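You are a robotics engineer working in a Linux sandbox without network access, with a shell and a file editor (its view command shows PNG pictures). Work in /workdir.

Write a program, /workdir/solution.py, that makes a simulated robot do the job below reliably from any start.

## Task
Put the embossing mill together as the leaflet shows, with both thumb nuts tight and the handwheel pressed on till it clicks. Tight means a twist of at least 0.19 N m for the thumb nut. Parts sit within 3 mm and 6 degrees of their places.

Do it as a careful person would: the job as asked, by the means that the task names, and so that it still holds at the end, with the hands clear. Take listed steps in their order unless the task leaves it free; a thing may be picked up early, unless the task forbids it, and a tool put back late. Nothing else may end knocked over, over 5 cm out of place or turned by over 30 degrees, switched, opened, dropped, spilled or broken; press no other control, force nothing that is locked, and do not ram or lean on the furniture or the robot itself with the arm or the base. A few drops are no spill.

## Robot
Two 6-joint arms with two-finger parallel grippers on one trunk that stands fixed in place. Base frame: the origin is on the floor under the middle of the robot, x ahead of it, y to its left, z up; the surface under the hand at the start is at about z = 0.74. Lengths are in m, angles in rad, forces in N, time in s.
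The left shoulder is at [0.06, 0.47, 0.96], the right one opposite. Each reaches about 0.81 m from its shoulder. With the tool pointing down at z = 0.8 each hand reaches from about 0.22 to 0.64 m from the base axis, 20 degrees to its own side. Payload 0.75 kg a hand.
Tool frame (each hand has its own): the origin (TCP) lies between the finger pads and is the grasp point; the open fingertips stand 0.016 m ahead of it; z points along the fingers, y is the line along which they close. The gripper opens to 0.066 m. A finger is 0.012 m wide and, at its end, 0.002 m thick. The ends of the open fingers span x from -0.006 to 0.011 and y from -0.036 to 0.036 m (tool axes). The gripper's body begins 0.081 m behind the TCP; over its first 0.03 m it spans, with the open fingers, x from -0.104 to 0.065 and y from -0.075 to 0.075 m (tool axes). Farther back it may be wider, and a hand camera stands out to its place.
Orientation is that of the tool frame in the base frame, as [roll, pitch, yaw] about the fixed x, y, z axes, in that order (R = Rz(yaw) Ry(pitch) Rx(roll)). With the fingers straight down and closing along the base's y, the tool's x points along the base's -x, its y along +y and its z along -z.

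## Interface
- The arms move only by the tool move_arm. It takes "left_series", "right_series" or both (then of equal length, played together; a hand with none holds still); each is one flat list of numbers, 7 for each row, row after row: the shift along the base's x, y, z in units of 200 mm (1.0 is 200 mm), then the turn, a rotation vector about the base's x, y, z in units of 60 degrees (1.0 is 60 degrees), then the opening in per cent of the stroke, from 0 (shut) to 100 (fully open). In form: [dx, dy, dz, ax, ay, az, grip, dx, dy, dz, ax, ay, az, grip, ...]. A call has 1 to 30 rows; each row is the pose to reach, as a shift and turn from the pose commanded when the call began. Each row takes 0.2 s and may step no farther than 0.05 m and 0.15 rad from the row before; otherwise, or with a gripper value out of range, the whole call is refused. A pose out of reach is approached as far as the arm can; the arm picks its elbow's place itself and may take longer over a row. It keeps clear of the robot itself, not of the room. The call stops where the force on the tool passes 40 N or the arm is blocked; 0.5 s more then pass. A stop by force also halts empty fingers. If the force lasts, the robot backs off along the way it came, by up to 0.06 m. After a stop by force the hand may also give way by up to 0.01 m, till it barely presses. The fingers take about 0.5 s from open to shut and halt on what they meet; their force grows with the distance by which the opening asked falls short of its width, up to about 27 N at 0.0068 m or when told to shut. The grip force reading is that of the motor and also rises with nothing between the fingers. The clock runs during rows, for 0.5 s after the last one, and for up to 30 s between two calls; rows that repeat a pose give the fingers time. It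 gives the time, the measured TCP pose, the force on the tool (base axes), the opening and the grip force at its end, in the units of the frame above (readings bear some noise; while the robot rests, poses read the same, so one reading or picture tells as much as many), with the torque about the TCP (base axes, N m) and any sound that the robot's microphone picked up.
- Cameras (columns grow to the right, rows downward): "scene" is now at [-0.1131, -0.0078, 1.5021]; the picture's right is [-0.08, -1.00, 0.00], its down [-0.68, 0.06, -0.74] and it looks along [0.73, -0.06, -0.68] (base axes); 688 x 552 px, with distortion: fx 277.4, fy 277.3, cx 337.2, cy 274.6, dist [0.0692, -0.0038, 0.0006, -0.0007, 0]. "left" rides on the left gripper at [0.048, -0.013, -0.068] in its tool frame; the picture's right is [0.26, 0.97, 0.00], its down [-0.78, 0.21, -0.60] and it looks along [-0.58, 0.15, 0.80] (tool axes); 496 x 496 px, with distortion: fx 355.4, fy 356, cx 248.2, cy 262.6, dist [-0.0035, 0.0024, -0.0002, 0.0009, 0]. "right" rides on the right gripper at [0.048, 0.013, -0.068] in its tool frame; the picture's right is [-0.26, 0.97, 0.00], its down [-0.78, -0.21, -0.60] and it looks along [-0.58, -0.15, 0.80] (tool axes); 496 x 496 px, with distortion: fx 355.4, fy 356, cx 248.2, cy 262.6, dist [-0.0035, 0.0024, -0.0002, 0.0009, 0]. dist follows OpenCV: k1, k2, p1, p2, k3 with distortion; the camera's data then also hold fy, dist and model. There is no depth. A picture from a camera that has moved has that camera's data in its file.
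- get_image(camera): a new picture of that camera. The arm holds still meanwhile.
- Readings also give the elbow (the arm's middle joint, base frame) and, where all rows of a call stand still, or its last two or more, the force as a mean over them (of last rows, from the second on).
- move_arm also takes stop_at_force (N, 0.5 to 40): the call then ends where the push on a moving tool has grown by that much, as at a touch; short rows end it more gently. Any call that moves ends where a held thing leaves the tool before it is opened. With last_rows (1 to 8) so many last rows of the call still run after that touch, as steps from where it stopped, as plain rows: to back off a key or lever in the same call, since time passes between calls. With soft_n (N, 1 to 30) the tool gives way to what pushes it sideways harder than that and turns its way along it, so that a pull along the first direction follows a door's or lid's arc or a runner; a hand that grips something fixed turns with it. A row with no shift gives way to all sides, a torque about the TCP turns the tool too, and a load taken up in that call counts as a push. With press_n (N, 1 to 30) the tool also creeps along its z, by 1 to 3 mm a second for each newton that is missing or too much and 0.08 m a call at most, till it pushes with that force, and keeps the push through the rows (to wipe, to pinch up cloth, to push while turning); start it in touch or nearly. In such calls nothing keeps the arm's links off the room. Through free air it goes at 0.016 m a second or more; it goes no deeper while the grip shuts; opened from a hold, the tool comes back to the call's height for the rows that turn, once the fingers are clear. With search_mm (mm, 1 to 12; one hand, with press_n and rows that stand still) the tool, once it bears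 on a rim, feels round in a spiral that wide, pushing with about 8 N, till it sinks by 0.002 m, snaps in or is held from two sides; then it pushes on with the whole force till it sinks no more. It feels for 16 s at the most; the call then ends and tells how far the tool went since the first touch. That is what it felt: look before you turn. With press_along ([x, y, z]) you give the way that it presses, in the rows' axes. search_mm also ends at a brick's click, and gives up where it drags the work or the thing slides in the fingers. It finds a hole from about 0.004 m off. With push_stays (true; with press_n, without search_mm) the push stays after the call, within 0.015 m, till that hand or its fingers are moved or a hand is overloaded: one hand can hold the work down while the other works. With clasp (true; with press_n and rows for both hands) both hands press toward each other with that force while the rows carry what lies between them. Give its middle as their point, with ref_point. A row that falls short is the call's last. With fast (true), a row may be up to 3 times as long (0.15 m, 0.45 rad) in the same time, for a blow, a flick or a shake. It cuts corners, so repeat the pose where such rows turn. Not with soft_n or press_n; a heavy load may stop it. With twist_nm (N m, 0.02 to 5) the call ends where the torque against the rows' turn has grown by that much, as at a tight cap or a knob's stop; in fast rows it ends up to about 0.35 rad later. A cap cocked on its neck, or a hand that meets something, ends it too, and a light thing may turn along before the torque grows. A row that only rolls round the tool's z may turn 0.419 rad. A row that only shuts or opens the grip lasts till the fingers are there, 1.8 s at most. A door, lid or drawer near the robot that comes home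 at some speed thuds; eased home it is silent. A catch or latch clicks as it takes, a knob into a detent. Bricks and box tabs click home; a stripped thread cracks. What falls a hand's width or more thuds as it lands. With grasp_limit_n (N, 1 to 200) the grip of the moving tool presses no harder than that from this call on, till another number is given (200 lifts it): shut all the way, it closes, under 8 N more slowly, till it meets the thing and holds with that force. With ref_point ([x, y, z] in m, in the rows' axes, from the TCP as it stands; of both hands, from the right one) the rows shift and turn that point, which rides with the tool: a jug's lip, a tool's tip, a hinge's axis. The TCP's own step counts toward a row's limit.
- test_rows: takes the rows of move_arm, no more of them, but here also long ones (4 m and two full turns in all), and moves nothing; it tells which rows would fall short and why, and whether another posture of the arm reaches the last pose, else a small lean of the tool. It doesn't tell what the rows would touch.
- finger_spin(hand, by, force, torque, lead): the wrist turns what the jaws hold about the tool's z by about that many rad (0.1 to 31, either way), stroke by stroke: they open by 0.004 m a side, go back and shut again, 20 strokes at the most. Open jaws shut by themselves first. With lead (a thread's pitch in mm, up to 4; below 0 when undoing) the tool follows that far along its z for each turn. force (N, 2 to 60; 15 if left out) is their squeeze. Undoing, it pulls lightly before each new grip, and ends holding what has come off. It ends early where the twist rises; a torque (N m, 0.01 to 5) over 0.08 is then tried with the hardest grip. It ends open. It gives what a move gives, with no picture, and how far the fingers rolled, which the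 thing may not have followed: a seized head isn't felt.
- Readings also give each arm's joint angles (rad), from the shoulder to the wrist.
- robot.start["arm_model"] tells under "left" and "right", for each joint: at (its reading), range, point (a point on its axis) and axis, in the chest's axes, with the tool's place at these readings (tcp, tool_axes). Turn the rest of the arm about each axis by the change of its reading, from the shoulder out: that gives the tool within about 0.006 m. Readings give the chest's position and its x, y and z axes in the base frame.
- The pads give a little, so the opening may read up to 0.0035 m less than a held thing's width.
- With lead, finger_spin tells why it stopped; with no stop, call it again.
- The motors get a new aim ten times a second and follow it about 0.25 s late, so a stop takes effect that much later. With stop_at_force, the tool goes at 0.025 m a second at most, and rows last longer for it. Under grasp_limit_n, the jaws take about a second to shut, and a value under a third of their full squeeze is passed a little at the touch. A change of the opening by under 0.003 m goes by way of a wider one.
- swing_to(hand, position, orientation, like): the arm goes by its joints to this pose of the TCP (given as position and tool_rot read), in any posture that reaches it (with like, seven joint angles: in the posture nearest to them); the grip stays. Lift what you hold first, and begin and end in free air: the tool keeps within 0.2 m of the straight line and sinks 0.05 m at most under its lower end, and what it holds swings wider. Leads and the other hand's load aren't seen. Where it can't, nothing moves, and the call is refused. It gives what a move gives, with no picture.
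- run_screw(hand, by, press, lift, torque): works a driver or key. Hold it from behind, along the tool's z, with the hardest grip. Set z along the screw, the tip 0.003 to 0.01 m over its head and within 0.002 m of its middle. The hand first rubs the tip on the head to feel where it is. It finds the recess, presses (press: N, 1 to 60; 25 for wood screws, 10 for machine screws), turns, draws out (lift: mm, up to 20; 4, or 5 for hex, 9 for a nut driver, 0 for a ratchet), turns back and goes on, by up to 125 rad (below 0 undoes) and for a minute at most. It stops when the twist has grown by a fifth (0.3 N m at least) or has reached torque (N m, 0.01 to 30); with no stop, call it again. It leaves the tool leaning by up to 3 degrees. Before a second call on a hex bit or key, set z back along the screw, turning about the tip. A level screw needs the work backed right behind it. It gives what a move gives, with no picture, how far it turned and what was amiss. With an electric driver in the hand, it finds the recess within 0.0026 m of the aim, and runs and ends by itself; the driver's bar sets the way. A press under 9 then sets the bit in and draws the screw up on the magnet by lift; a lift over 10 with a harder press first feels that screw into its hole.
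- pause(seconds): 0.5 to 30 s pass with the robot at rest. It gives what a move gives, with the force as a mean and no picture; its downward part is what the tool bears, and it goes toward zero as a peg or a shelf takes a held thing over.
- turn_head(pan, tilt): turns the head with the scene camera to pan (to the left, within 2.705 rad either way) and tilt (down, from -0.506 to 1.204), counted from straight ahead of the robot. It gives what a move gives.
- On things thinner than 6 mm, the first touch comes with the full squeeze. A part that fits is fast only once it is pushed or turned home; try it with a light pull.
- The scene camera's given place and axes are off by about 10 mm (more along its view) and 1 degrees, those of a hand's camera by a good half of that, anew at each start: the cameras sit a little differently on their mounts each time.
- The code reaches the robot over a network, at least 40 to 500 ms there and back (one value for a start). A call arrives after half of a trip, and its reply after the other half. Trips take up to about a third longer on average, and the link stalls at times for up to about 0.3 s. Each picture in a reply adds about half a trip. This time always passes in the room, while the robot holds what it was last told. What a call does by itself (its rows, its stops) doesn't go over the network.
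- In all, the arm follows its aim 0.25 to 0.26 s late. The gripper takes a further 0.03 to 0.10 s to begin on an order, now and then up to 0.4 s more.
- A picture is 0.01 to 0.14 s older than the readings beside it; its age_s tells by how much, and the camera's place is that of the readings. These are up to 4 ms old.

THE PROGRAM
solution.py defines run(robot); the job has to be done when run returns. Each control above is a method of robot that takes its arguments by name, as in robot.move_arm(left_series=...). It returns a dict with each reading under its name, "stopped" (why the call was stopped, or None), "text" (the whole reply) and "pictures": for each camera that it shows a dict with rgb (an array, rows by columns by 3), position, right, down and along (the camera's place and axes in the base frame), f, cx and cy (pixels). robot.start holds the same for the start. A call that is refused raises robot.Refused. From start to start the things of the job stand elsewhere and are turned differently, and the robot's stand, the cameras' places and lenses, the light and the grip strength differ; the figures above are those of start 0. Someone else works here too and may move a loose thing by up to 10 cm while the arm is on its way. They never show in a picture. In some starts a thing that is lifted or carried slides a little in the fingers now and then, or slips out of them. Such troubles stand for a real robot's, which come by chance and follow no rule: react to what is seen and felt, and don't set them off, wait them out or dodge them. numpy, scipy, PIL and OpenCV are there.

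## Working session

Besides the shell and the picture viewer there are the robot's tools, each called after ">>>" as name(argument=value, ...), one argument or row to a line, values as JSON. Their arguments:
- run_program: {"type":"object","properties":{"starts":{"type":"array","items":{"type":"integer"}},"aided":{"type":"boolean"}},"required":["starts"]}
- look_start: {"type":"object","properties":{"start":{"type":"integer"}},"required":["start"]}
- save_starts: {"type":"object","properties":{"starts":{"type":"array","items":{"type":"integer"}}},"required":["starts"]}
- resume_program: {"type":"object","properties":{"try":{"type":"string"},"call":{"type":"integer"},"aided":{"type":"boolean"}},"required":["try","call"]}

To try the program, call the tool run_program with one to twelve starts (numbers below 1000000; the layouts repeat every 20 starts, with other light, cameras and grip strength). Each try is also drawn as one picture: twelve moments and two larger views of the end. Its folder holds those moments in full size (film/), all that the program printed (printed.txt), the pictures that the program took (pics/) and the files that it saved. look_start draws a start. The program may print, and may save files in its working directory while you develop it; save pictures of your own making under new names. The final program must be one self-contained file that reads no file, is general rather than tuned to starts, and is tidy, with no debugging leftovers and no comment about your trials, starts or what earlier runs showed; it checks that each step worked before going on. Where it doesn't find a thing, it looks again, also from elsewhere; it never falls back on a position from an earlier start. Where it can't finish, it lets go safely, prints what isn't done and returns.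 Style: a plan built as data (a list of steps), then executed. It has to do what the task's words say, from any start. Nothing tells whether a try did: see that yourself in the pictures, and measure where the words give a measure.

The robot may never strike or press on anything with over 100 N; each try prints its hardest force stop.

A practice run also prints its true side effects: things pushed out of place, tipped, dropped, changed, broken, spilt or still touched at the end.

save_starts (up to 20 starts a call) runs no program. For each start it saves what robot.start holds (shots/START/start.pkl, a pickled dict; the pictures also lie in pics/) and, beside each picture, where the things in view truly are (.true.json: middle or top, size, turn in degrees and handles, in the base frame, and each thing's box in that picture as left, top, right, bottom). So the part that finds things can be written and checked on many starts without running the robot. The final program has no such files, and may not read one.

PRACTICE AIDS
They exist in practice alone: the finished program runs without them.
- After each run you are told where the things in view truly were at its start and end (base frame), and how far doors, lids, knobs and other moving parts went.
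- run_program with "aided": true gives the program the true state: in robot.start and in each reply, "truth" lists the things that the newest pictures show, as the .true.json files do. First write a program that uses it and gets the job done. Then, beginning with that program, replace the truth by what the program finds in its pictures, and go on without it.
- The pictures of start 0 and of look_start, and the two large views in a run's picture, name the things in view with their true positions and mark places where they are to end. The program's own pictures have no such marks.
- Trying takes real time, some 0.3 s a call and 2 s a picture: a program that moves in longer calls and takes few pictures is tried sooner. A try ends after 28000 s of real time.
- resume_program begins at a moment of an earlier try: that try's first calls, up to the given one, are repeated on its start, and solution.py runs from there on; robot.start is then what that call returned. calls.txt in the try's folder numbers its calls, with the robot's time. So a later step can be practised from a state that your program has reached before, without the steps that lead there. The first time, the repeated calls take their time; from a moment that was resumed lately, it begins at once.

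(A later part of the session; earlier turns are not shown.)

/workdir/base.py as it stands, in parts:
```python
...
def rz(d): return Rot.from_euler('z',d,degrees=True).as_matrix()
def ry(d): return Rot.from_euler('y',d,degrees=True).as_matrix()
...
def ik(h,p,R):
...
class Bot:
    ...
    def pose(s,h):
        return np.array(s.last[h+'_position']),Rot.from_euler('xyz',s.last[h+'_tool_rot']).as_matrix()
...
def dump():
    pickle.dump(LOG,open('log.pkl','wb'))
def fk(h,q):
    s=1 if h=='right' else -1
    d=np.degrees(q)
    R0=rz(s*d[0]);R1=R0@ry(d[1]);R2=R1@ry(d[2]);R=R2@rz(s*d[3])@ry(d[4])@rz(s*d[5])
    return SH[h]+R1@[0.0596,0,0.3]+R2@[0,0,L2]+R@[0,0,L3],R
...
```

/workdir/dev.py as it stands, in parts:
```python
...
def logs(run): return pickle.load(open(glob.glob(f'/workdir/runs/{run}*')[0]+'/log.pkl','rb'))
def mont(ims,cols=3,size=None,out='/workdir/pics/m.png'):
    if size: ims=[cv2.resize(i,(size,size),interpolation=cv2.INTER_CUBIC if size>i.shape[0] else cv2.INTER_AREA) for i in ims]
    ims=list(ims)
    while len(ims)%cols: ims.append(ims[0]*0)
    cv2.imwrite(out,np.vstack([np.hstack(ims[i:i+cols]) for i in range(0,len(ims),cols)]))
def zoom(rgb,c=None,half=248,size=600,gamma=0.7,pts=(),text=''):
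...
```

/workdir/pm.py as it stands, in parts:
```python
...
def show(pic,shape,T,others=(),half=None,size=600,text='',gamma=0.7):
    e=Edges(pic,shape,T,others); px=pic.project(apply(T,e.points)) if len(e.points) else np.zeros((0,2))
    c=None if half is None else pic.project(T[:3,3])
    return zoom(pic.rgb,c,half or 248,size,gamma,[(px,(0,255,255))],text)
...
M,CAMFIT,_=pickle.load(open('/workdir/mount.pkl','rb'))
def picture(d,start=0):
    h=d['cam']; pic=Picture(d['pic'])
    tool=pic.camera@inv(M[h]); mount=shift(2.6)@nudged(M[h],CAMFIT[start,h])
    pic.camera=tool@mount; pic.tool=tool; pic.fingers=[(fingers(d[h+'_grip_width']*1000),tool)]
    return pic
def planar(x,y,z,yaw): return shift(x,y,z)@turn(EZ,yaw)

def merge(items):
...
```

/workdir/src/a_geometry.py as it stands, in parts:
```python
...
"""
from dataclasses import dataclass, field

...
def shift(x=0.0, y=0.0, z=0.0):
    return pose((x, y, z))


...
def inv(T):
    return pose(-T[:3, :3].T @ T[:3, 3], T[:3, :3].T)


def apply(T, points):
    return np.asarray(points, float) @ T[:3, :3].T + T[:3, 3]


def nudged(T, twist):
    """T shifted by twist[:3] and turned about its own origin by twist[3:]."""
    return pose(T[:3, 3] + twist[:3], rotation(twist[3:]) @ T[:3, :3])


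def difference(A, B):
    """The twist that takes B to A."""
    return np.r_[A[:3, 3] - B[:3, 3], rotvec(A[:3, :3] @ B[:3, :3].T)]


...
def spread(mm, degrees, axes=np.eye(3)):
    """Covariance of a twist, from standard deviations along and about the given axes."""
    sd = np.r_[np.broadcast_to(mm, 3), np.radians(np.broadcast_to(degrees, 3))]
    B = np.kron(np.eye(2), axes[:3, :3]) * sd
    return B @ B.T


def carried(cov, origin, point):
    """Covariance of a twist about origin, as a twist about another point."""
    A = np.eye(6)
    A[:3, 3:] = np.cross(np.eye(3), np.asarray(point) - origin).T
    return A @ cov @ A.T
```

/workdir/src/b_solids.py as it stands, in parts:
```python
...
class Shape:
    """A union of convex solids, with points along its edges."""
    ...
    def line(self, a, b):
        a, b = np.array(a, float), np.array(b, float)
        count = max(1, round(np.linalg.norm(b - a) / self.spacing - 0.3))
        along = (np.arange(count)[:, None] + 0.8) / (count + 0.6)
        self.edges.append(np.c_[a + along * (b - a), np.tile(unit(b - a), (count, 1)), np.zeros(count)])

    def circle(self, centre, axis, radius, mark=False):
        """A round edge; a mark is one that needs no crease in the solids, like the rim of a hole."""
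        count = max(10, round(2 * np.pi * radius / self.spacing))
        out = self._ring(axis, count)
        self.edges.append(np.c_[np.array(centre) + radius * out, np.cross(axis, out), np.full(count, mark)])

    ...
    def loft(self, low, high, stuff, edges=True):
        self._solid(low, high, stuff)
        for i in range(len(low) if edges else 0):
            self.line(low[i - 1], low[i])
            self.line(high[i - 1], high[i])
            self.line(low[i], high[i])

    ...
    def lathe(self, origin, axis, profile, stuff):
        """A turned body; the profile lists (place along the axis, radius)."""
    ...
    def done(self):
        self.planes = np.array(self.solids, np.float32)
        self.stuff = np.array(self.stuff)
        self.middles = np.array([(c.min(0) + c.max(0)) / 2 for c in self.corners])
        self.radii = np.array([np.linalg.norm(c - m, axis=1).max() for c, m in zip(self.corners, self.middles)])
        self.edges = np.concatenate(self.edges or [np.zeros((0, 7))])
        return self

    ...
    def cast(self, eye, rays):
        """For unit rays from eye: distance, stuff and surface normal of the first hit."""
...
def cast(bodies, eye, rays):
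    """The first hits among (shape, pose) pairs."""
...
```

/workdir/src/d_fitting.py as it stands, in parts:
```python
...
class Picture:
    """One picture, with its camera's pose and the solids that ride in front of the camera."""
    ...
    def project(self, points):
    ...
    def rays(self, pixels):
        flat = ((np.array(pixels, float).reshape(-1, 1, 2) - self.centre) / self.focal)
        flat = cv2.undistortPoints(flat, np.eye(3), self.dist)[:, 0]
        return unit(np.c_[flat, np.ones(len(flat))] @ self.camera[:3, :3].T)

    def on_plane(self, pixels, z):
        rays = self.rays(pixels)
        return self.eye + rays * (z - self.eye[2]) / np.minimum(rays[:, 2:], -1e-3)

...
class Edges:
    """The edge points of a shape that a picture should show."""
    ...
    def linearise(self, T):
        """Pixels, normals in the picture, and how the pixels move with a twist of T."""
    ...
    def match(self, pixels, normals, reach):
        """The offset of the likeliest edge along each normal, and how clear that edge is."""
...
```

View /workdir/pics/m.png

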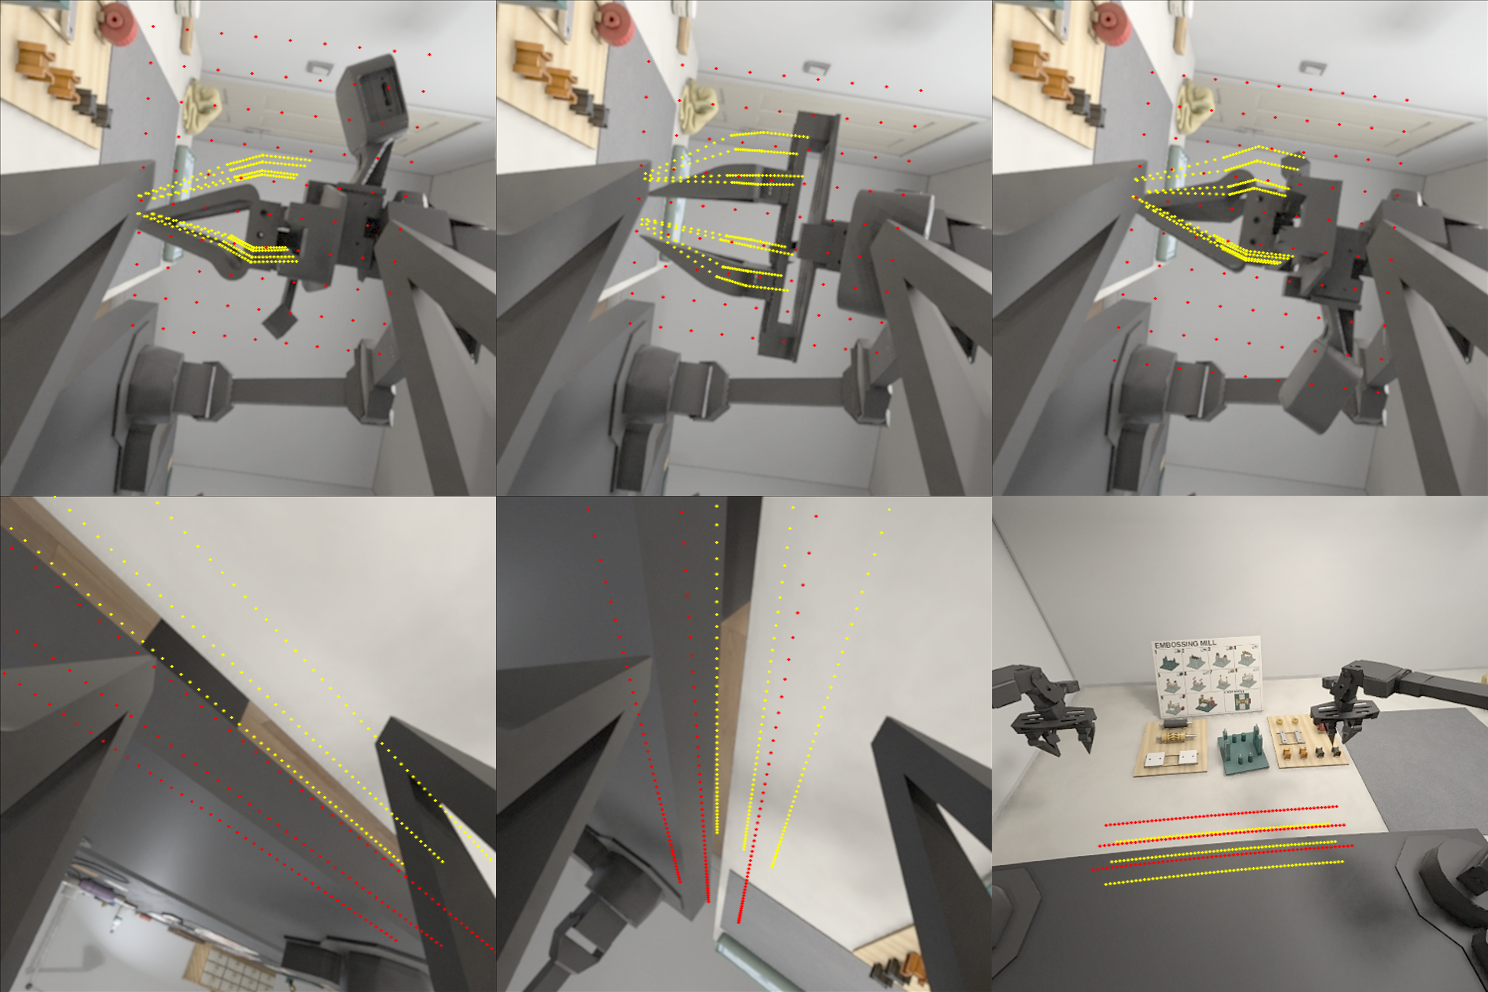

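```bash
cd /workdir; cat > t.py <<'EOF'
from pm import *
ims=[]
for s in range(20):
    st=pickle.load(open(f'shots/{s}/start.pkl','rb'))
    ims.append(zoom(st['pictures']['right']['rgb'],size=250,gamma=1,text=str(s)))
    print(s,st['left_position'],st['right_position'],end=' | ' if s%2==0 else '\n')
mont(ims,5)
EOF
python3 t.py
```

```text
0 [0.3414, 0.0865, 0.9938] [0.4726, -0.3291, 0.9908] | 1 [0.2747, 0.0895, 1.0575] [0.4318, -0.2482, 1.0011]
2 [0.2852, 0.0379, 1.05] [0.3925, -0.3121, 0.9998] | 3 [0.3478, 0.0558, 0.9958] [0.3897, -0.2766, 1.0676]
4 [0.3373, 0.1026, 1.0168] [0.3521, -0.224, 1.015] | 5 [0.3482, 0.0535, 1.01] [0.4362, -0.2846, 1.0253]
6 [0.3482, 0.0482, 0.964] [0.4197, -0.3542, 0.9979] | 7 [0.2777, 0.0769, 1.0546] [0.3632, -0.2056, 1.0129]
8 [0.3486, 0.0511, 0.9933] [0.3448, -0.2359, 1.0613] | 9 [0.3458, 0.0658, 1.0303] [0.4649, -0.3525, 0.992]
10 [0.3454, 0.0682, 0.9643] [0.4016, -0.3338, 1.0104] | 11 [0.3496, 0.0375, 0.9639] [0.411, -0.3333, 1.0031]
12 [0.2795, 0.0717, 1.0568] [0.4523, -0.3416, 1.0159] | 13 [0.2857, 0.0343, 1.0454] [0.3271, -0.2605, 1.0773]
14 [0.3449, 0.0689, 0.9977] [0.3651, -0.2019, 1.0489] | 15 [0.3498, 0.0421, 1.0073] [0.4514, -0.2933, 0.9973]
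16 [0.3372, 0.1025, 1.0357] [0.3563, -0.2174, 1.0441] | 17 [0.339, 0.0961, 1.0082] [0.4184, -0.2536, 0.9929]
18 [0.345, 0.0704, 0.9649] [0.3539, -0.2208, 1.0638] | 19 [0.3391, 0.0956, 1.0069] [0.369, -0.2646, 1.0032]
```

View /workdir/pics/m.png

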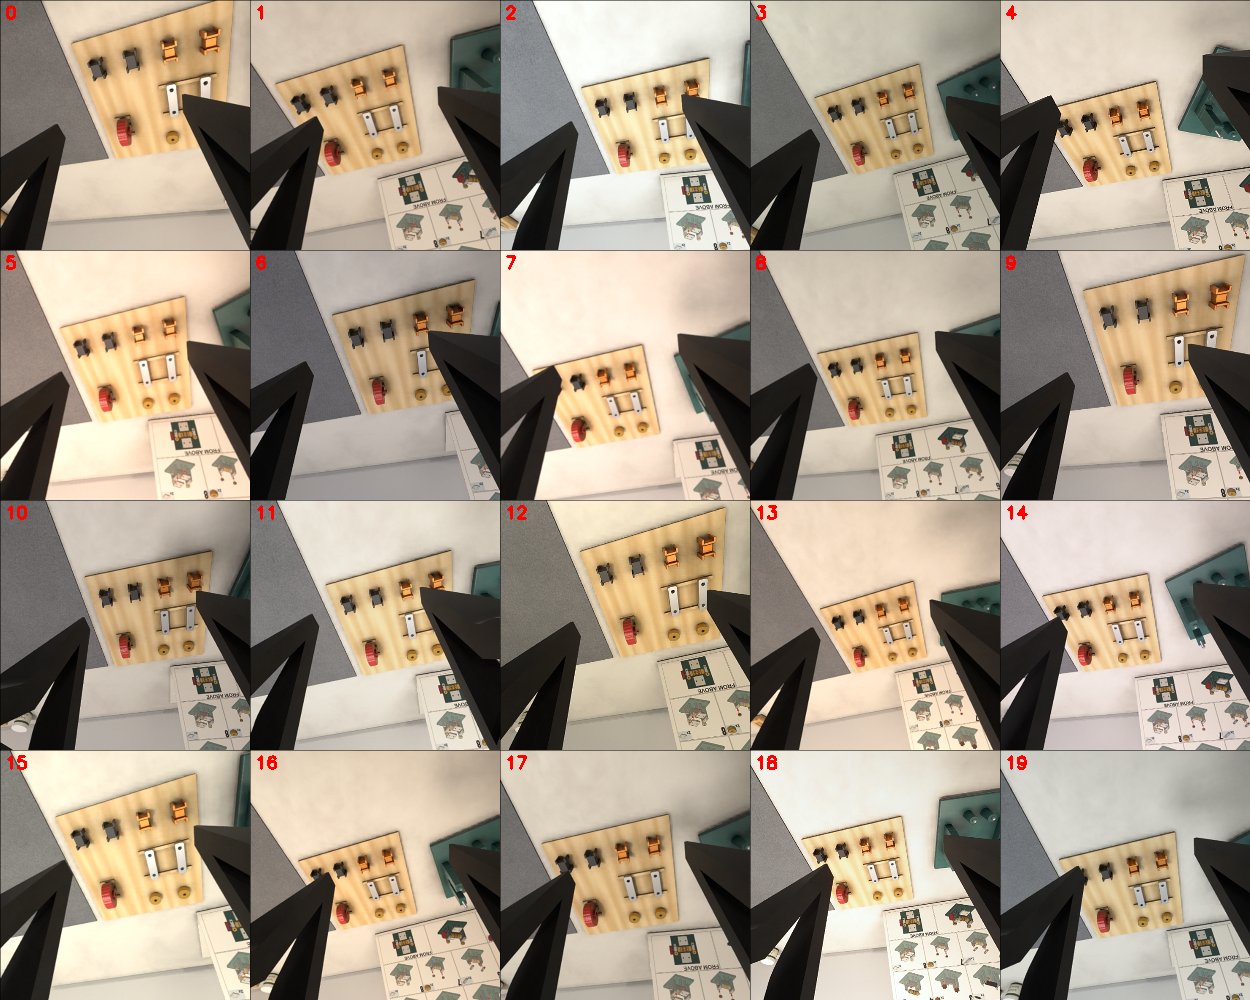

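```bash
cd /workdir; cat > src/c_models.py <<'EOF'
# ---------------------------------------------------------------- the mill and the hand

GREEN, STEEL, BRONZE, BLACK, BRASS, WHITE, RED, FINGER, GUARD = range(1, 10)
SIGNS = (-1, 1)
TABLE = 740.0           # height of the work surface
HOUSING, POST, POST_TOP, STUD_TOP = 55.0, 22.0, 94.0, 114.0     # x of the housings, y of studs and dowels
PILLAR = (17.0, 50.0)


def frame_shape():
    """The frame: x runs along the rollers to the handwheel's side, the studs stand at +y."""
    s = Shape(2.5)
    s.box((-74.3, 74.3), (-85.1, 85.1), (0.8, 11.9), GREEN)
    for sx in SIGNS:
        x = sx * HOUSING
        xs = (x - 6.95, x + 6.95)
        s.box(xs, (-32, 32), (11.9, 33), GREEN)
        for sy in SIGNS:
            s.box(xs, (sy * 5.4, sy * 32), (33, 43), GREEN)
            s.box(xs, (sy * 10.4, sy * 32), (43, 91), GREEN)
            s.box(xs, (sy * 10.4, sy * 32), (91, POST_TOP), GREEN, top=(xs, (sy * 12.3, sy * 32)))
            pillar = np.array([sx * PILLAR[0], sy * PILLAR[1], 0])
            s.lathe(pillar, EZ, [(11.9, 8.1), (46, 8.1)], GREEN)
            s.lathe(pillar, EZ, [(46, 2.9), (50, 2.9), (52, 1.6)], STEEL)
        s.lathe(np.array([x, -POST, 0]), EZ, [(POST_TOP, 2.9), (100.5, 2.9), (103, 1.6)], STEEL)
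        s.lathe(np.array([x, POST, 0]), EZ, [(POST_TOP, 2.9), (113, 2.9), (STUD_TOP, 2.2)], STEEL)
    return s.done()


def slider_shape(height, stuff):
    """The four flanges with which a bearing or a block rides on its housing."""
    s = Shape()
    for sx in SIGNS:
        for sy in SIGNS:
            xs, ys = (sx * 7.35, sx * 10.25), (sy * 7.6, sy * 14.95)
            s.box(xs, ys, (3, height), stuff)
            s.box((sx * 9, sx * 10.25), ys, (0, 3), stuff, top=(xs, ys))
    return s


def bearing_shape():
    s, xs = slider_shape(27, BRONZE), (-7.35, 7.35)
    s.box(xs, (-9.95, 9.95), (0, 22), BRONZE)
    for sy in SIGNS:
        s.box(xs, (sy * 5.3, sy * 9.95), (22, 25), BRONZE)
        s.box(xs, (sy * 5.3, sy * 9.95), (25, 27), BRONZE, top=(xs, (sy * 7, sy * 9.95)))
    return s.done()


def block_shape():
    s, xs = slider_shape(23.2, BLACK), (-7.35, 7.35)
    s.box(xs, (-9.95, 9.95), (5.3, 23.2), BLACK)
    for sy in SIGNS:
        s.box(xs, (sy * 5.3, sy * 9.95), (1, 5.3), BLACK)
    return s.done()


def plate_shape(x, y, corner, holes, radius, stuff):
    s = Shape()
    rim = [(x, y - corner), (x - corner, y), (corner - x, y), (-x, y - corner)]
    rim += [(-a, -b) for a, b in rim]
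    s.loft([(a, b, 0) for a, b in rim], [(a, b, 8) for a, b in rim], stuff)
    for a, b in holes:
        for z in (0, 8):
            s.circle((a, b, z), EZ, radius, mark=True)
    return s.done()


def nut_shape():
    s = Shape(1.2)
    s.lathe(np.zeros(3), EZ, [(0, 12.1), (15, 12.1)], BRASS)
    for z in (0, 15):
        s.circle((0, 0, z), EZ, 3.2, mark=True)
    return s.done()


def roller_shape(stuff, long_end):
    s = Shape(2.0)
    s.lathe(np.zeros(3), EX, [(-42.2, 16), (42.2, 16)], stuff)
    collar, short = [(42.2, 6.6), (45.2, 6.6), (45.2, 5)], [(63, 5), (64, 4)]
    s.lathe(np.zeros(3), -EX, collar + short, STEEL)
    s.lathe(np.zeros(3), EX, collar + ([(66, 5), (66, 4), (81, 4), (84, 2.6)] if long_end else short), STEEL)
    return s.done()


def wheel_shape():
    """The handwheel: its hub's face is at x = 0."""
    s = Shape()
    s.lathe(np.zeros(3), EX, [(0, 9.55), (5.2, 9.55), (5.2, 25.85), (21.4, 25.85)], RED)
    s.circle((0, 0, 0), EX, 4.1, mark=True)
    return s.done()
EOF
cat > t.py <<'EOF'
from pm import *
import base
from scipy.optimize import least_squares
fs=dev.frame_shape(); D=[]
L=logs('004')[3:9]+[logs('006')[i] for i in(12,38)]+logs('003')[7:11]
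T0=planar(528,-72,740,-82)
for d in L:
    pic=picture(d); f=fit(pic,fs,T0,carried(spread(5,2.5),pic.tool[:3,3],T0[:3,3]))
    if f.score>0.45: D.append((d,pic,T0@inv(f.pose)@pic.camera))
    print(round(f.score,2),end=' ')
L=logs('005'); Ts=pickle.load(open('bb.pkl','rb'))
for i in range(5):
    pic=picture(L[i]); D.append((L[i],pic,shift(580,-310,740)@inv(Ts[i])@pic.camera))
def FK(q):
    p,R=base.fk('right',q); return pose(p*1000,R)
Q=[base.ik('right',pic.tool[:3,3]/1000,pic.tool[:3,:3]) for d,pic,C in D]
def grav(q):
    def U(q):
        d=np.degrees(q); R1=base.ry(d[1]); R2=base.ry(d[2]+d[1]); R=R2@base.rz(d[3])@base.ry(d[4])@base.rz(d[5])
        e=R1@[0.0596,0,0.3]; w=e+R2@[0,0,.3]
        return 9.81*(0.8*(e*.7)[2]+0.8*(e+R2@[0,0,.17])[2]+0.85*(w+R@[-0.012,0,0.085])[2])
    return -np.array([(U(q+e*1e-5)-U(q))/1e-5 for e in np.eye(6)])
G=np.array([grav(q) for q in Q])
for mode in range(4):
    def res(x):
        r=[]
        for (d,pic,C),q,g in zip(D,Q,G):
            dq=x[:6]+(mode>=2)*x[12:18]*g+(mode>=3)*x[18:24]*np.tanh(g/0.05)
            m=nudged(inv(pic.tool)@pic.camera,x[6:12]*(mode>=1))
            r.append(difference(C@inv(m),FK(q+dq))*np.r_[1,1,1,[57.3*2]*3])
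        return np.r_[np.ravel(r),x[:6]/.03,x[6:9]/2,x[9:12]/.01,x[12:18]/.03,x[18:]/.01]
    s=least_squares(res,np.zeros(24)); r=s.fun[:6*len(D)].reshape(-1,6)/[1,1,1,2,2,2]
    print('\nmode',mode,'rms',r.std(0),'\n dq',s.x[:6]*1000,'mount',s.x[6:9],s.x[9:12]*57.3,'\n flex',s.x[12:18]*1000,'lash',s.x[18:]*1000)
print(np.c_[r,G])
EOF
python3 t.py
```

```text
0.58 0.61 0.64 0.62 0.65 0.61 0.55 0.6 0.67 0.0 0.0 0.64 
mode 0 rms [1.2551 1.0488 1.5711 0.1391 0.215  0.183 ] 
 dq [ 12.1643  14.8708 -21.6298 -47.7876  27.5396  25.0468] mount [0. 0. 0.] [0. 0. 0.] 
 flex [0. 0. 0. 0. 0. 0.] lash [0. 0. 0. 0. 0. 0.]

mode 1 rms [0.9307 0.804  1.5635 0.1226 0.1793 0.1989] 
 dq [ 11.6313  17.5759 -25.4992 -47.9023  29.4036  22.8069] mount [ 1.0782  0.9228 -0.2342] [ 0.1399 -0.0761  0.1047] 
 flex [0. 0. 0. 0. 0. 0.] lash [0. 0. 0. 0. 0. 0.]

mode 2 rms [0.9459 0.6613 1.3476 0.1867 0.1941 0.1978] 
 dq [ 11.922   27.5581 -36.1698 -49.6978  24.9064  23.0475] mount [ 1.37    0.9107 -1.6344] [0.0949 0.0135 0.114 ] 
 flex [ -0.      -0.9786   3.6297 -23.5807  -5.593   -0.3038] lash [0. 0. 0. 0. 0. 0.]

mode 3 rms [0.8237 0.6259 1.2672 0.2241 0.1915 0.1916] 
 dq [ 12.0748  25.528  -37.6141 -49.659   27.1172  23.1921] mount [ 1.2832  0.8598 -1.6104] [ 0.1047 -0.0648  0.1165] 
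 flex [  0.      -0.9963   4.8972 -20.3788  26.5382  -0.2771] lash [ 0.      2.8364 -4.1793 -0.3001 -7.1675  0.2271]
[[ 1.2876  0.219  -0.8131 -0.0416 -0.2697 -0.0663 -0.      8.2042  3.809  -0.0293  0.3132 -0.0145]
 [ 0.7776 -0.5405 -1.0305 -0.0573  0.0791 -0.1892 -0.      8.8164  3.8789  0.2296  0.1885 -0.0099]
 [ 0.6225  0.1167 -0.3622 -0.3605  0.028  -0.04   -0.      9.1786  3.8499 -0.3024  0.0868 -0.0033]
 [ 0.0066  0.6086 -0.8768 -0.4403 -0.1205 -0.0751 -0.      9.1668  3.8627 -0.2163  0.1108  0.0232]
 [ 1.3148  0.3201 -0.8455 -0.2894  0.3566 -0.2343 -0.      9.1612  3.8545  0.071   0.141  -0.0136]
 [ 0.8409  1.0784 -1.4279 -0.3889  0.2901 -0.0645 -0.      9.2937  3.8325 -0.2829  0.0453 -0.0394]
 [ 1.164  -0.048  -0.5709 -0.1375  0.1968 -0.1483 -0.      9.116   3.8894  0.071   0.0727 -0.0004]
 [ 0.3739  0.6343 -0.0202 -0.2202  0.0481 -0.2549 -0.      9.7752  3.9045  0.0525  0.0883 -0.0005]
 [-0.6788 -0.0372 -0.3436  0.3195  0.0101  0.0623 -0.      7.7692  3.643  -0.0485 -0.106  -0.    ]
 [-0.0429  0.5401 -1.2298  0.245   0.0036 -0.2004 -0.      7.4645  3.3991  0.0462 -0.1146  0.0026]
 [-1.4668 -0.7847  1.2334 -0.0487  0.0142  0.0156 -0.      6.6722  2.8546  0.0163  0.3034  0.0155]
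 [-1.1433 -0.912   1.0587 -0.2779  0.0464  0.275  -0.      6.6291  2.8237 -0.0468  0.2666 -0.0227]
 [ 0.293   0.9133  2.2582 -0.3409  0.1058  0.4246 -0.      8.8162  3.1531 -0.3457 -0.2513  0.0546]
 [-0.0152  1.0085  2.37    0.1211  0.2088  0.2012 -0.      9.3168  3.3724  0.1993 -0.2434 -0.0348]
 [ 0.8798  1.0133  1.8712 -0.2527 -0.411   0.1357 -0.      9.3321  3.3858 -0.0821 -0.1957  0.0097]]
```

```bash
cd /workdir; cat > t.py <<'EOF'
from pm import *
def fing(p,w):
    s=Shape(1.0)
    for sg in(1,-1):
        def sec(z,k): return [(p['a'+k],sg*(w/2+p['i'+k]),z),(p['b'+k],sg*(w/2+p['i'+k]),z),(p['b'+k],sg*(w/2+p['o'+k]),z),(p['a'+k],sg*(w/2+p['o'+k]),z)]
        a,b=sec(16,'0'),sec(-35,'2')
        s.loft(a,b,FINGER)
    return s.done()
P=dict(a0=-1.3,b0=8.3,i0=-.4,o0=2.1,a2=-20.7,b2=18.3,i2=5.2,o2=22)
Ls={0:logs('006')[:12]}
for s in (0,1,2): Ls[s+10]=pickle.load(open(f'runs/007_start{s}/log.pkl','rb'))
print([(d['cam'][0],d['tag'],d[d['cam']+'_grip_width']) for d in Ls[11] if d['cam']!='scene'], M)
ims=[]
for d in [Ls[0][6],Ls[0][8],Ls[0][10],Ls[11][0],Ls[12][2],Ls[12][-1]]:
    pic=Picture(d['pic']); h=d['cam']; tool=pic.camera@inv(M[h]); w=d[h+'_grip_width']*1000; s=fing(P,w)
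    f=fit(pic,s,tool,carried(spread(5,1.2),pic.eye,tool[:3,3]))
    print(f.score,difference(inv(f.pose)@pic.camera,M[h])*np.r_[1,1,1,[57.3]*3],np.sqrt(np.diag(f.cov))*np.r_[1,1,1,[57.3]*3])
    e=Edges(pic,s,f.pose); ims.append(zoom(pic.rgb,None,248,520,.5,[(pic.project(apply(f.pose,e.points)),(0,255,255))]))
mont(ims,3)
EOF
python3 t.py
```

```text
[('l', 'finger0', 0.066), ('l', 'finger90', 0.066), ('l', 'finger160', 0.066), ('l', 'finger-90', 0.066), ('l', 'finger45', 0.066)] {'left': array([[  0.26,  -0.78,  -0.58,  47.72],
       [  0.97,   0.21,   0.15, -12.4 ],
       [ -0.  ,  -0.6 ,   0.8 , -68.23],
       [  0.  ,   0.  ,   0.  ,   1.  ]]), 'right': array([[ -0.26,  -0.78,  -0.58,  47.56],
       [  0.97,  -0.21,  -0.15,  12.68],
       [ -0.  ,  -0.6 ,   0.8 , -67.13],
       [  0.  ,   0.  ,   0.  ,   1.  ]])}
0.687480057164718 [2.92 4.38 3.09 0.34 0.03 0.19] [0.08 0.1  0.22 0.24 0.23 0.19]
0.5077399814340605 [ 1.12  3.21  2.28 -0.49  1.36  0.05] [0.09 0.09 0.33 0.26 0.17 0.23]
0.32582370066108185 [-2.34  1.33  9.31 -0.94  1.99 -0.34] [0.12 0.15 0.35 0.38 0.21 0.61]
0.6206373189938685 [-0.11  1.24  1.02 -0.35 -0.05  0.03] [0.1  0.21 0.1  0.25 0.11 0.24]
0.770179024228604 [-8.97 -4.03  7.47  0.03  0.23  0.01] [0.1  0.2  0.08 0.21 0.1  0.19]
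0.7627559950476649 [-9.   -4.05  7.41  0.    0.27  0.01] [0.1  0.21 0.09 0.21 0.1  0.2 ]
```

View /workdir/pics/m.png

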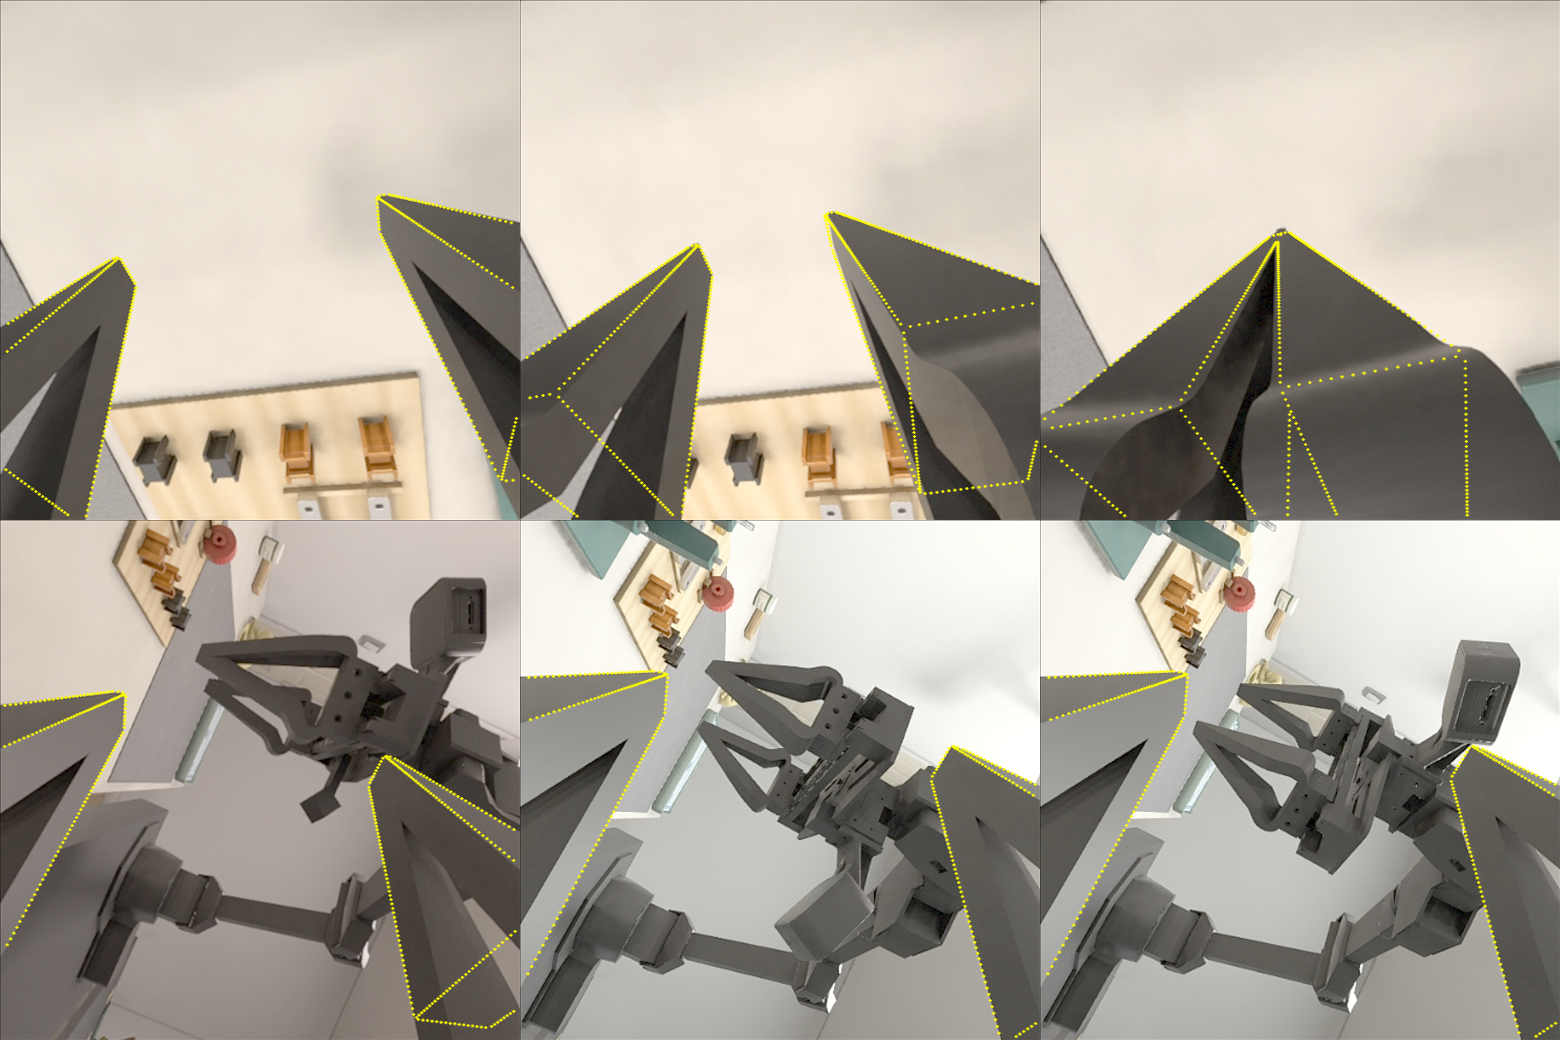

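```bash
cd /workdir; cat >> pm.py <<'EOF'
def fing(p,w):
    s=Shape(1.0)
    for sg in(1,-1):
        def sec(z,k): return np.array([(p['a'+k],sg*(w/2+p['i'+k]),z),(p['b'+k],sg*(w/2+p['i'+k]),z),(p['b'+k],sg*(w/2+p['o'+k]),z),(p['a'+k],sg*(w/2+p['o'+k]),z)])
        a,b=sec(16,'0'),sec(-35,'2')
        s.loft(a,b,FINGER,False)
        for i in range(4): s.line(a[i-1],a[i]); s.line(a[i],a[i]+0.85*(b[i]-a[i]))
    return s.done()
EOF
cat > t.py <<'EOF'
from pm import *
P=dict(a0=-1.3,b0=8.3,i0=-.4,o0=2.1,a2=-20.7,b2=18.3,i2=5.2,o2=22); P0=dict(P)
L=logs('006'); G=[]
for h,idx in(('left',(0,1,2,3)),('right',(6,7,8,9))): G.append([h,[(Picture(L[i]['pic'],np.eye(4)),L[i][h+'_grip_width']*1000) for i in idx]])
for s in range(1,20):
    st=pickle.load(open(f'shots/{s}/start.pkl','rb'))
    for h in('left','right'): G.append([h,[(Picture(st['pictures'][h],np.eye(4)),66.0)]])
for g in G:
    h=g[0]; pic,w=g[1][0]; T=inv(M[h]); f=fit(pic,fing(P,w),T,carried(spread(5,.6),np.zeros(3),T[:3,3])); g+=[f.pose,f.score]
print(np.array([g[3] for g in G])); G=[g for g in G if g[3]>0.55]
free=list(P)
for reach in (3,2,2,1.5,1,1,1,1):
    n=len(free); H=np.eye(n)/1.5**2; gr=np.array([P0[k]-P[k] for k in free])/1.5**2; back=[]
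    for g in G:
        T=g[2]; T0=inv(M[g[0]]); I=np.linalg.inv(carried(spread(5,.6),np.zeros(3),T0[:3,3])); A=I.copy(); a=I@difference(T0,T); B=np.zeros((6,n)); g[3]=[]
        for pic,w in g[1]:
            s=fing(P,w); e=Edges(pic,s,T); px,nr,rate=e.linearise(T); off,clear=e.match(px,nr,reach); J=np.einsum('ni,nik->nk',nr,rate)
            D=[]
            for k in free:
                for eps in(1e-4,-1e-4):
                    t=fing({**P,k:P[k]+eps},w)
                    if len(t.edges)==len(s.edges): break
                D.append(((pic.project(apply(T,t.edges[e.index,:3]))-px)*nr).sum(1)/eps)
            D=np.array(D).T; wt=e.weight*clear/(1+(off/(.6*reach))**2)**2*.35*(3 if len(g[1])>1 else 1)
            A+=J.T@(J*wt[:,None]); a+=J.T@(wt*off); B+=J.T@(D*wt[:,None]); H+=D.T@(D*wt[:,None]); gr+=D.T@(wt*off)
            g[3].append((clear*np.exp(-.5*(off/.9)**2))@e.weight/e.weight.sum())
        H-=B.T@np.linalg.solve(A,B); gr-=B.T@np.linalg.solve(A,a); back.append((A,B,a))
    d=np.linalg.solve(H,gr)
    for k,x in zip(free,d): P[k]+=x
    for g,(A,B,a) in zip(G,back): g[2]=nudged(g[2],np.linalg.solve(A,a-B@d))
print({k:round(float(v),2) for k,v in P.items()},np.sqrt(np.diag(np.linalg.inv(H))))
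for h in('left','right'):
    E=np.array([difference(inv(g[2]),M[h])*np.r_[1,1,1,[57.3]*3] for g in G if g[0]==h]); print(h,len(E),E.mean(0),E.std(0),abs(E).max(0)); print(E[:4])
print([np.round(g[3],2) for g in G[:6]])
for g in G[:2]:
    for pic,w in g[1]:
        T=inv(M[g[0]]); f=fit(pic,fing(P,w),T,carried(spread(5,.6),np.zeros(3),T[:3,3])); print(w,round(f.score,2),difference(inv(f.pose),M[g[0]])*np.r_[1,1,1,[57.3]*3])
EOF
python3 t.py
```

```text
[0.7  0.74 0.71 0.7  0.77 0.67 0.72 0.69 0.6  0.29 0.69 0.7  0.78 0.77 0.66 0.67 0.69 0.72 0.51 0.68 0.67 0.71 0.71 0.7  0.74 0.72 0.74 0.71 0.7  0.74 0.67 0.77 0.72
 0.69 0.72 0.69 0.76 0.72 0.74 0.71]
{'a0': -2.46, 'b0': 7.56, 'i0': 0.15, 'o0': 1.85, 'a2': -20.36, 'b2': 17.84, 'i2': 4.96, 'o2': 23.75} [0.56 0.56 0.04 0.1  0.57 0.55 0.07 0.19]
left 19 [-1.62 -0.02 -0.25 -0.06 -0.07 -0.01] [3.67 3.14 6.28 0.29 0.29 0.38] [ 8.87  6.2  12.75  0.59  0.7   1.09]
[[-2.1  -6.2  -4.49  0.03  0.2  -0.05]
 [-0.31  1.58  0.33 -0.03 -0.1   0.05]
 [-8.87 -3.5   6.23  0.43  0.01  0.25]
 [-1.45 -2.95 -3.6   0.15 -0.36 -0.11]]
right 19 [ 2.81 -0.13 -2.37  0.    0.1   0.12] [4.03 3.71 5.59 0.23 0.29 0.23] [10.32  6.56 13.45  0.42  0.71  0.63]
[[ 2.85  3.61  1.94 -0.1   0.02 -0.13]
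 [ 1.77 -0.74 -3.24 -0.17  0.18 -0.11]
 [ 8.53  1.82 -9.85 -0.02  0.34  0.27]
 [ 1.77 -0.16  8.95  0.09  0.14  0.62]]
[array([0.84, 0.86, 0.85, 0.83]), array([0.88, 0.88, 0.78, 0.81]), array([0.82]), array([0.83]), array([0.86]), array([0.85])]
66.0 0.81 [-2.01 -6.29 -4.32 -0.01  0.08 -0.09]
50.1 0.84 [-1.95 -6.24 -4.66  0.05  0.14 -0.05]
32.800000000000004 0.84 [-2.35 -6.04 -3.93  0.09  0.21 -0.04]
16.0 0.81 [-2.71 -5.7  -2.74 -0.02  0.24  0.12]
66.3 0.85 [ 2.87  3.84  2.01  0.   -0.03 -0.04]
50.2 0.85 [ 2.81  3.89  1.91  0.01  0.04 -0.02]
32.800000000000004 0.82 [ 2.36  3.71  2.61 -0.04  0.11 -0.02]
16.2 0.84 [ 3.41  3.65  0.67 -0.11  0.16 -0.28]
```

```bash
cd /workdir; cat >> src/c_models.py <<'EOF'


@cache
def finger_shape(width, margin=0.0):
    """Both fingers at an opening, in the tool frame; with a margin they only serve to mask the view."""
    s = Shape(1.5)
    for side in SIGNS:
        def section(z, x0, x1, y0, y1):
            ys = side * (width / 2 + y0 - margin), side * (width / 2 + y1 + margin)
            return np.array([(x0 - margin, ys[0], z), (x1 + margin, ys[0], z),
                             (x1 + margin, ys[1], z), (x0 - margin, ys[1], z)])
        tip, waist = section(16 + margin, -1.6, 8.4, 0.15, 1.85), section(-35, -19.5, 18.7, 4.95, 23.75)
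        knuckle, root = section(-45, -23, 26, 5.5, 26), section(-81, -23, 20, 8, 27)
        s.loft(tip, waist, GUARD if margin else FINGER, edges=False)
        s.loft(waist, knuckle, GUARD, edges=False)
        s.loft(knuckle, root, GUARD, edges=False)
        for i in range(4):
            s.line(tip[i - 1], tip[i])
            s.line(tip[i], tip[i] + 0.85 * (waist[i] - tip[i]))
    return s.done()
EOF
sed -i 's/^from dataclasses import dataclass, field/from dataclasses import dataclass, field\nfrom functools import cache/' src/a_geometry.py
python3 --version; cat > t.py <<'EOF'
from pm import *
import matplotlib; matplotlib.use('Agg'); import matplotlib.pyplot as plt
SH={'bronze bearing':(dev.bearing_shape(),-13.5),'pressure block':(dev.block_shape(),-11.6),'thumb nut':(dev.nut_shape(),-7.5),'mill frame':(dev.frame_shape(),-57),'clamp bar':(dev.plate_shape(7.9,32,2,[(0,-22),(0,22)],3.25,STEEL),-4),
 'feed table':(dev.plate_shape(29,28,1.6,[(-17,0),(17,0)],3.1,WHITE),-4),'handwheel':(dev.wheel_shape(),0),'brass roller':(dev.roller_shape(BRASS,True),0),'rubber roller':(dev.roller_shape(BLACK,False),0)}
out=[]
for s in range(20):
    st=pickle.load(open(f'shots/{s}/start.pkl','rb'))
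    th=json.load(open(f'shots/{s}/pics/000_scene.true.json'))['things']
    items=[]
    for t in th:
        if t['name'] in SH:
            c=np.array(t['centre'])*1000; sh,dz=SH[t['name']]
            if 'roller' in t['name']: T=planar(*c,t['yaw']+90)@shift(-10 if 'brass' in t['name'] else 0)
            elif 'wheel' in t['name']: T=planar(*c,t['yaw']-90)@shift(-10)
            else: T=planar(*c,t['yaw'])@shift(0,0,dz)
            items.append((sh,T))
    world=merge(items)
    for h in('left','right'):
        pic=Picture(st['pictures'][h]); tool=pic.camera@inv(M[h])
        f=fit(pic,dev.finger_shape(66.),tool,carried(spread(7,.4),pic.eye,tool[:3,3]),keep=8)
        pic.camera=tool@inv(f.pose)@pic.camera; pic.fingers=[(dev.finger_shape(66.,.8),tool)]
        g=fit(pic,world,np.eye(4),carried(spread(6,2.5),tool[:3,3],np.zeros(3)),keep=8)
        print(s,h[0],round(f.score,2),round(g.score,2),end='; ')
        if g.score<0.4: continue
        px=np.mgrid[0:496:2,0:496:2][::-1].reshape(2,-1).T; rays=pic.rays(px)
        d,stuff,_=cast([(world,g.pose)]+pic.fingers,pic.eye,rays)
        P=apply(inv(g.pose),pic.on_plane(px,740)); 
        stuff[(stuff==0)&(P[:,0]>250)&(P[:,0]<430)&(P[:,1]>-350)&(P[:,1]<400)]=10
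        for t in th:
            if 'board' in t['name']: stuff[(stuff==0)&(abs(P[:,:2]-np.array(t['centre'][:2])*1000)<105).all(1)]=11
        stuff[(stuff==0)&(P[:,0]>300)&(P[:,0]<600)&(P[:,1]>-600)&(P[:,1]<-480)]=12
        out.append((s,h,pic.smooth[::2,::2].copy(),stuff.reshape(248,248)))
pickle.dump(out,open('col.pkl','wb'))
EOF
python3 t.py
```

```text
Python 3.13.15Traceback (most recent call last):
  File "/workdir/t.py", line 2, in <module>
    import matplotlib; matplotlib.use('Agg'); import matplotlib.pyplot as plt
    ^^^^^^^^^^^^^^^^^
ModuleNotFoundError: No module named 'matplotlib'
```

```bash
cd /workdir; sed -i '/matplotlib/d' t.py; python3 t.py; cat > t2.py <<'EOF'
from pm import *
out=pickle.load(open('col.pkl','rb')); names=' GREEN STEEL BRONZE BLACK BRASS WHITE RED FINGER GUARD table wood mat'.split(' ')
F={k:[] for k in range(1,13)}
for s,h,im,st in out:
    t=im[cv2.erode((st==10).astype(np.uint8),np.ones((5,5)))>0]
    if len(t)<50: print('no table',s,h); continue
    ok=t[t.max(1)<248]; w=np.median(ok if len(ok)>50 else t,0)
    l=np.log((im+6)/(w+6)); f=np.stack([l[...,0]-l[...,1],l[...,1]-l[...,2],l[...,1]],-1)
    for k in F:
        m=cv2.erode((st==k).astype(np.uint8),np.ones((3,3)))>0
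        if m.sum()>15: F[k].append(f[m][np.random.default_rng(0).integers(0,m.sum(),300)])
print()
for k in F:
    if F[k]:
        A=np.concatenate(F[k]); md=np.array([np.median(a,0) for a in F[k]])
        print('%-7s'%names[k],len(F[k]),'RG',np.percentile(A[:,0],[2,10,50,90,98]),'GB',np.percentile(A[:,1],[2,10,50,90,98]),'L',np.percentile(A[:,2],[2,10,50,90,98]),'med sd',md.std(0))
EOF
python3 t2.py
```

```text
0 l 0.75 0.53; 0 r 0.79 0.63; 1 l 0.77 0.59; 1 r 0.79 0.6; 2 l 0.79 0.61; 2 r 0.8 0.65; 3 l 0.78 0.58; 3 r 0.75 0.63; 4 l 0.71 0.57; 4 r 0.14 0.67; 5 l 0.74 0.57; 5 r 0.77 0.57; 6 l 0.8 0.65; 6 r 0.84 0.62; 7 l 0.8 0.58; 7 r 0.75 0.58; 8 l 0.6 0.63; 8 r 0.78 0.59; 9 l 0.32 0.4; 9 r 0.78 0.65; 10 l 0.73 0.61; 10 r 0.76 0.62; 11 l 0.77 0.65; 11 r 0.81 0.65; 12 l 0.78 0.58; 12 r 0.8 0.64; 13 l 0.79 0.57; 13 r 0.82 0.59; 14 l 0.8 0.62; 14 r 0.79 0.61; 15 l 0.77 0.54; 15 r 0.8 0.64; 16 l 0.77 0.53; 16 r 0.79 0.6; 17 l 0.79 0.58; 17 r 0.81 0.62; 18 l 0.81 0.61; 18 r 0.81 0.61; 19 l 0.79 0.5; 19 r 0.78 0.68; 
GREEN   37 RG [-0.65 -0.46 -0.34 -0.2  -0.12] GB [-0.06 -0.04 -0.01  0.02  0.05] L [-1.61 -1.2  -0.57  0.73  0.95] med sd [0.04 0.02 0.64]
STEEL   40 RG [-0.12 -0.06 -0.02  0.04  0.1 ] GB [-0.1  -0.09 -0.04  0.05  0.14] L [-0.71 -0.46  0.15  1.66  1.84] med sd [0.04 0.05 0.84]
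BRONZE  20 RG [0.17 0.27 0.42 0.58 0.65] GB [0.37 0.48 0.64 0.94 1.1 ] L [-1.27 -0.92  0.49  1.35  1.57] med sd [0.07 0.08 0.74]
BLACK   40 RG [-0.06 -0.04  0.02  0.13  0.2 ] GB [-0.09 -0.07 -0.03  0.19  0.29] L [-2.06 -1.76 -1.05  0.77  1.  ] med sd [0.03 0.04 0.91]
BRASS   40 RG [0.15 0.17 0.21 0.31 0.35] GB [0.48 0.53 0.61 0.84 0.97] L [-1.02 -0.72 -0.15  1.25  1.42] med sd [0.02 0.04 0.75]
WHITE   20 RG [-0.1  -0.04 -0.01  0.01  0.14] GB [-0.18 -0.03 -0.02  0.    0.19] L [-0.43  0.11  0.23  0.4   1.56] med sd [0.04 0.06 0.38]
RED     20 RG [0.44 0.53 0.74 0.98 1.05] GB [-0.06 -0.03  0.09  0.27  0.34] L [-1.45 -1.16  0.28  0.94  1.15] med sd [0.04 0.06 0.72]
table   40 RG [-0.1  -0.04 -0.    0.02  0.05] GB [-0.09 -0.05 -0.    0.02  0.07] L [-2.25 -1.61  0.01  1.42  1.66] med sd [0.02 0.02 0.44]
wood    38 RG [-0.06  0.06  0.11  0.15  0.19] GB [0.14 0.17 0.23 0.28 0.32] L [-0.81 -0.28  0.11  1.58  1.73] med sd [0.04 0.03 0.75]
mat     20 RG [-0.07 -0.07 -0.05 -0.02 -0.02] GB [-0.12 -0.11 -0.09 -0.06 -0.06] L [-0.43 -0.36  1.    1.19  1.25] med sd [0.02 0.02 0.65]
```

```bash
cd /workdir; sed -i '/^GREEN,STEEL,BRONZE/d;/^dev.GUARD/d' pm.py; python3 t.py >/dev/null; python3 t2.py; cat > t3.py <<'EOF'
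from pm import *
ims=[]
for s,h in((4,'right'),(9,'left'),(8,'left')):
    st=pickle.load(open(f'shots/{s}/start.pkl','rb'))
    pic=Picture(st['pictures'][h]); tool=pic.camera@inv(M[h]); sh=dev.finger_shape(66.)
    f=fit(pic,sh,tool,carried(spread(7,.4),pic.eye,tool[:3,3]),keep=8); print(f.score,difference(inv(f.pose)@pic.camera,M[h]))
    ims.append(show(pic,sh,f.pose,size=400))
mont(ims,3)
EOF
python3 t3.py
```

```text
GREEN   37 RG [-0.64 -0.45 -0.32 -0.2  -0.12] GB [-0.02 -0.02 -0.    0.03  0.06] L [-1.76 -1.42 -0.91 -0.59 -0.41] med sd [0.05 0.01 0.17]
STEEL   40 RG [-0.08 -0.02 -0.01  0.04  0.09] GB [-0.06 -0.05 -0.03  0.05  0.14] L [-0.89 -0.59 -0.14  0.07  0.14] med sd [0.02 0.04 0.16]
BRONZE  20 RG [0.22 0.31 0.44 0.6  0.69] GB [0.42 0.51 0.67 0.97 1.15] L [-1.67 -1.42 -0.76 -0.29 -0.18] med sd [0.06 0.07 0.17]
BLACK   40 RG [-0.02 -0.01  0.02  0.15  0.22] GB [-0.06 -0.05 -0.02  0.22  0.31] L [-2.18 -1.93 -1.3  -0.86 -0.78] med sd [0.04 0.04 0.23]
BRASS   40 RG [0.17 0.18 0.22 0.34 0.37] GB [0.49 0.53 0.63 0.87 1.  ] L [-1.14 -0.88 -0.48 -0.22 -0.09] med sd [0.02 0.05 0.09]
WHITE   20 RG [-0.08 -0.04 -0.01  0.01  0.1 ] GB [-0.15 -0.03 -0.02  0.01  0.17] L [-0.52  0.03  0.15  0.24  0.25] med sd [0.03 0.05 0.05]
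RED     20 RG [0.48 0.56 0.77 1.01 1.08] GB [-0.02 -0.    0.12  0.3   0.37] L [-1.91 -1.5  -1.15 -0.66 -0.49] med sd [0.04 0.05 0.12]
GUARD   40 RG [-0.08 -0.02  0.01  0.05  0.1 ] GB [-0.07 -0.04  0.01  0.05  0.08] L [-2.78 -2.43 -1.64 -0.93 -0.06] med sd [0.02 0.01 0.15]
table   40 RG [-0.07 -0.01 -0.    0.01  0.01] GB [-0.02 -0.01  0.    0.01  0.05] L [-0.26 -0.14  0.01  0.1   0.21] med sd [0.02 0.02 0.05]
wood    38 RG [0.   0.09 0.13 0.15 0.18] GB [0.18 0.2  0.24 0.29 0.33] L [-0.95 -0.48 -0.14  0.01  0.12] med sd [0.02 0.01 0.07]
mat     20 RG [-0.03 -0.03 -0.02 -0.01  0.03] GB [-0.07 -0.07 -0.06 -0.05 -0.01] L [-0.67 -0.63 -0.55 -0.45 -0.33] med sd [0.01 0.01 0.07]
0.13857111061268523 [-16.4   -4.29   8.01   0.    -0.    -0.  ]
0.32349178468094586 [-11.73   2.73   8.12   0.    -0.     0.  ]
0.5972080203629343 [-3.32  4.93  7.68  0.   -0.   -0.  ]
```

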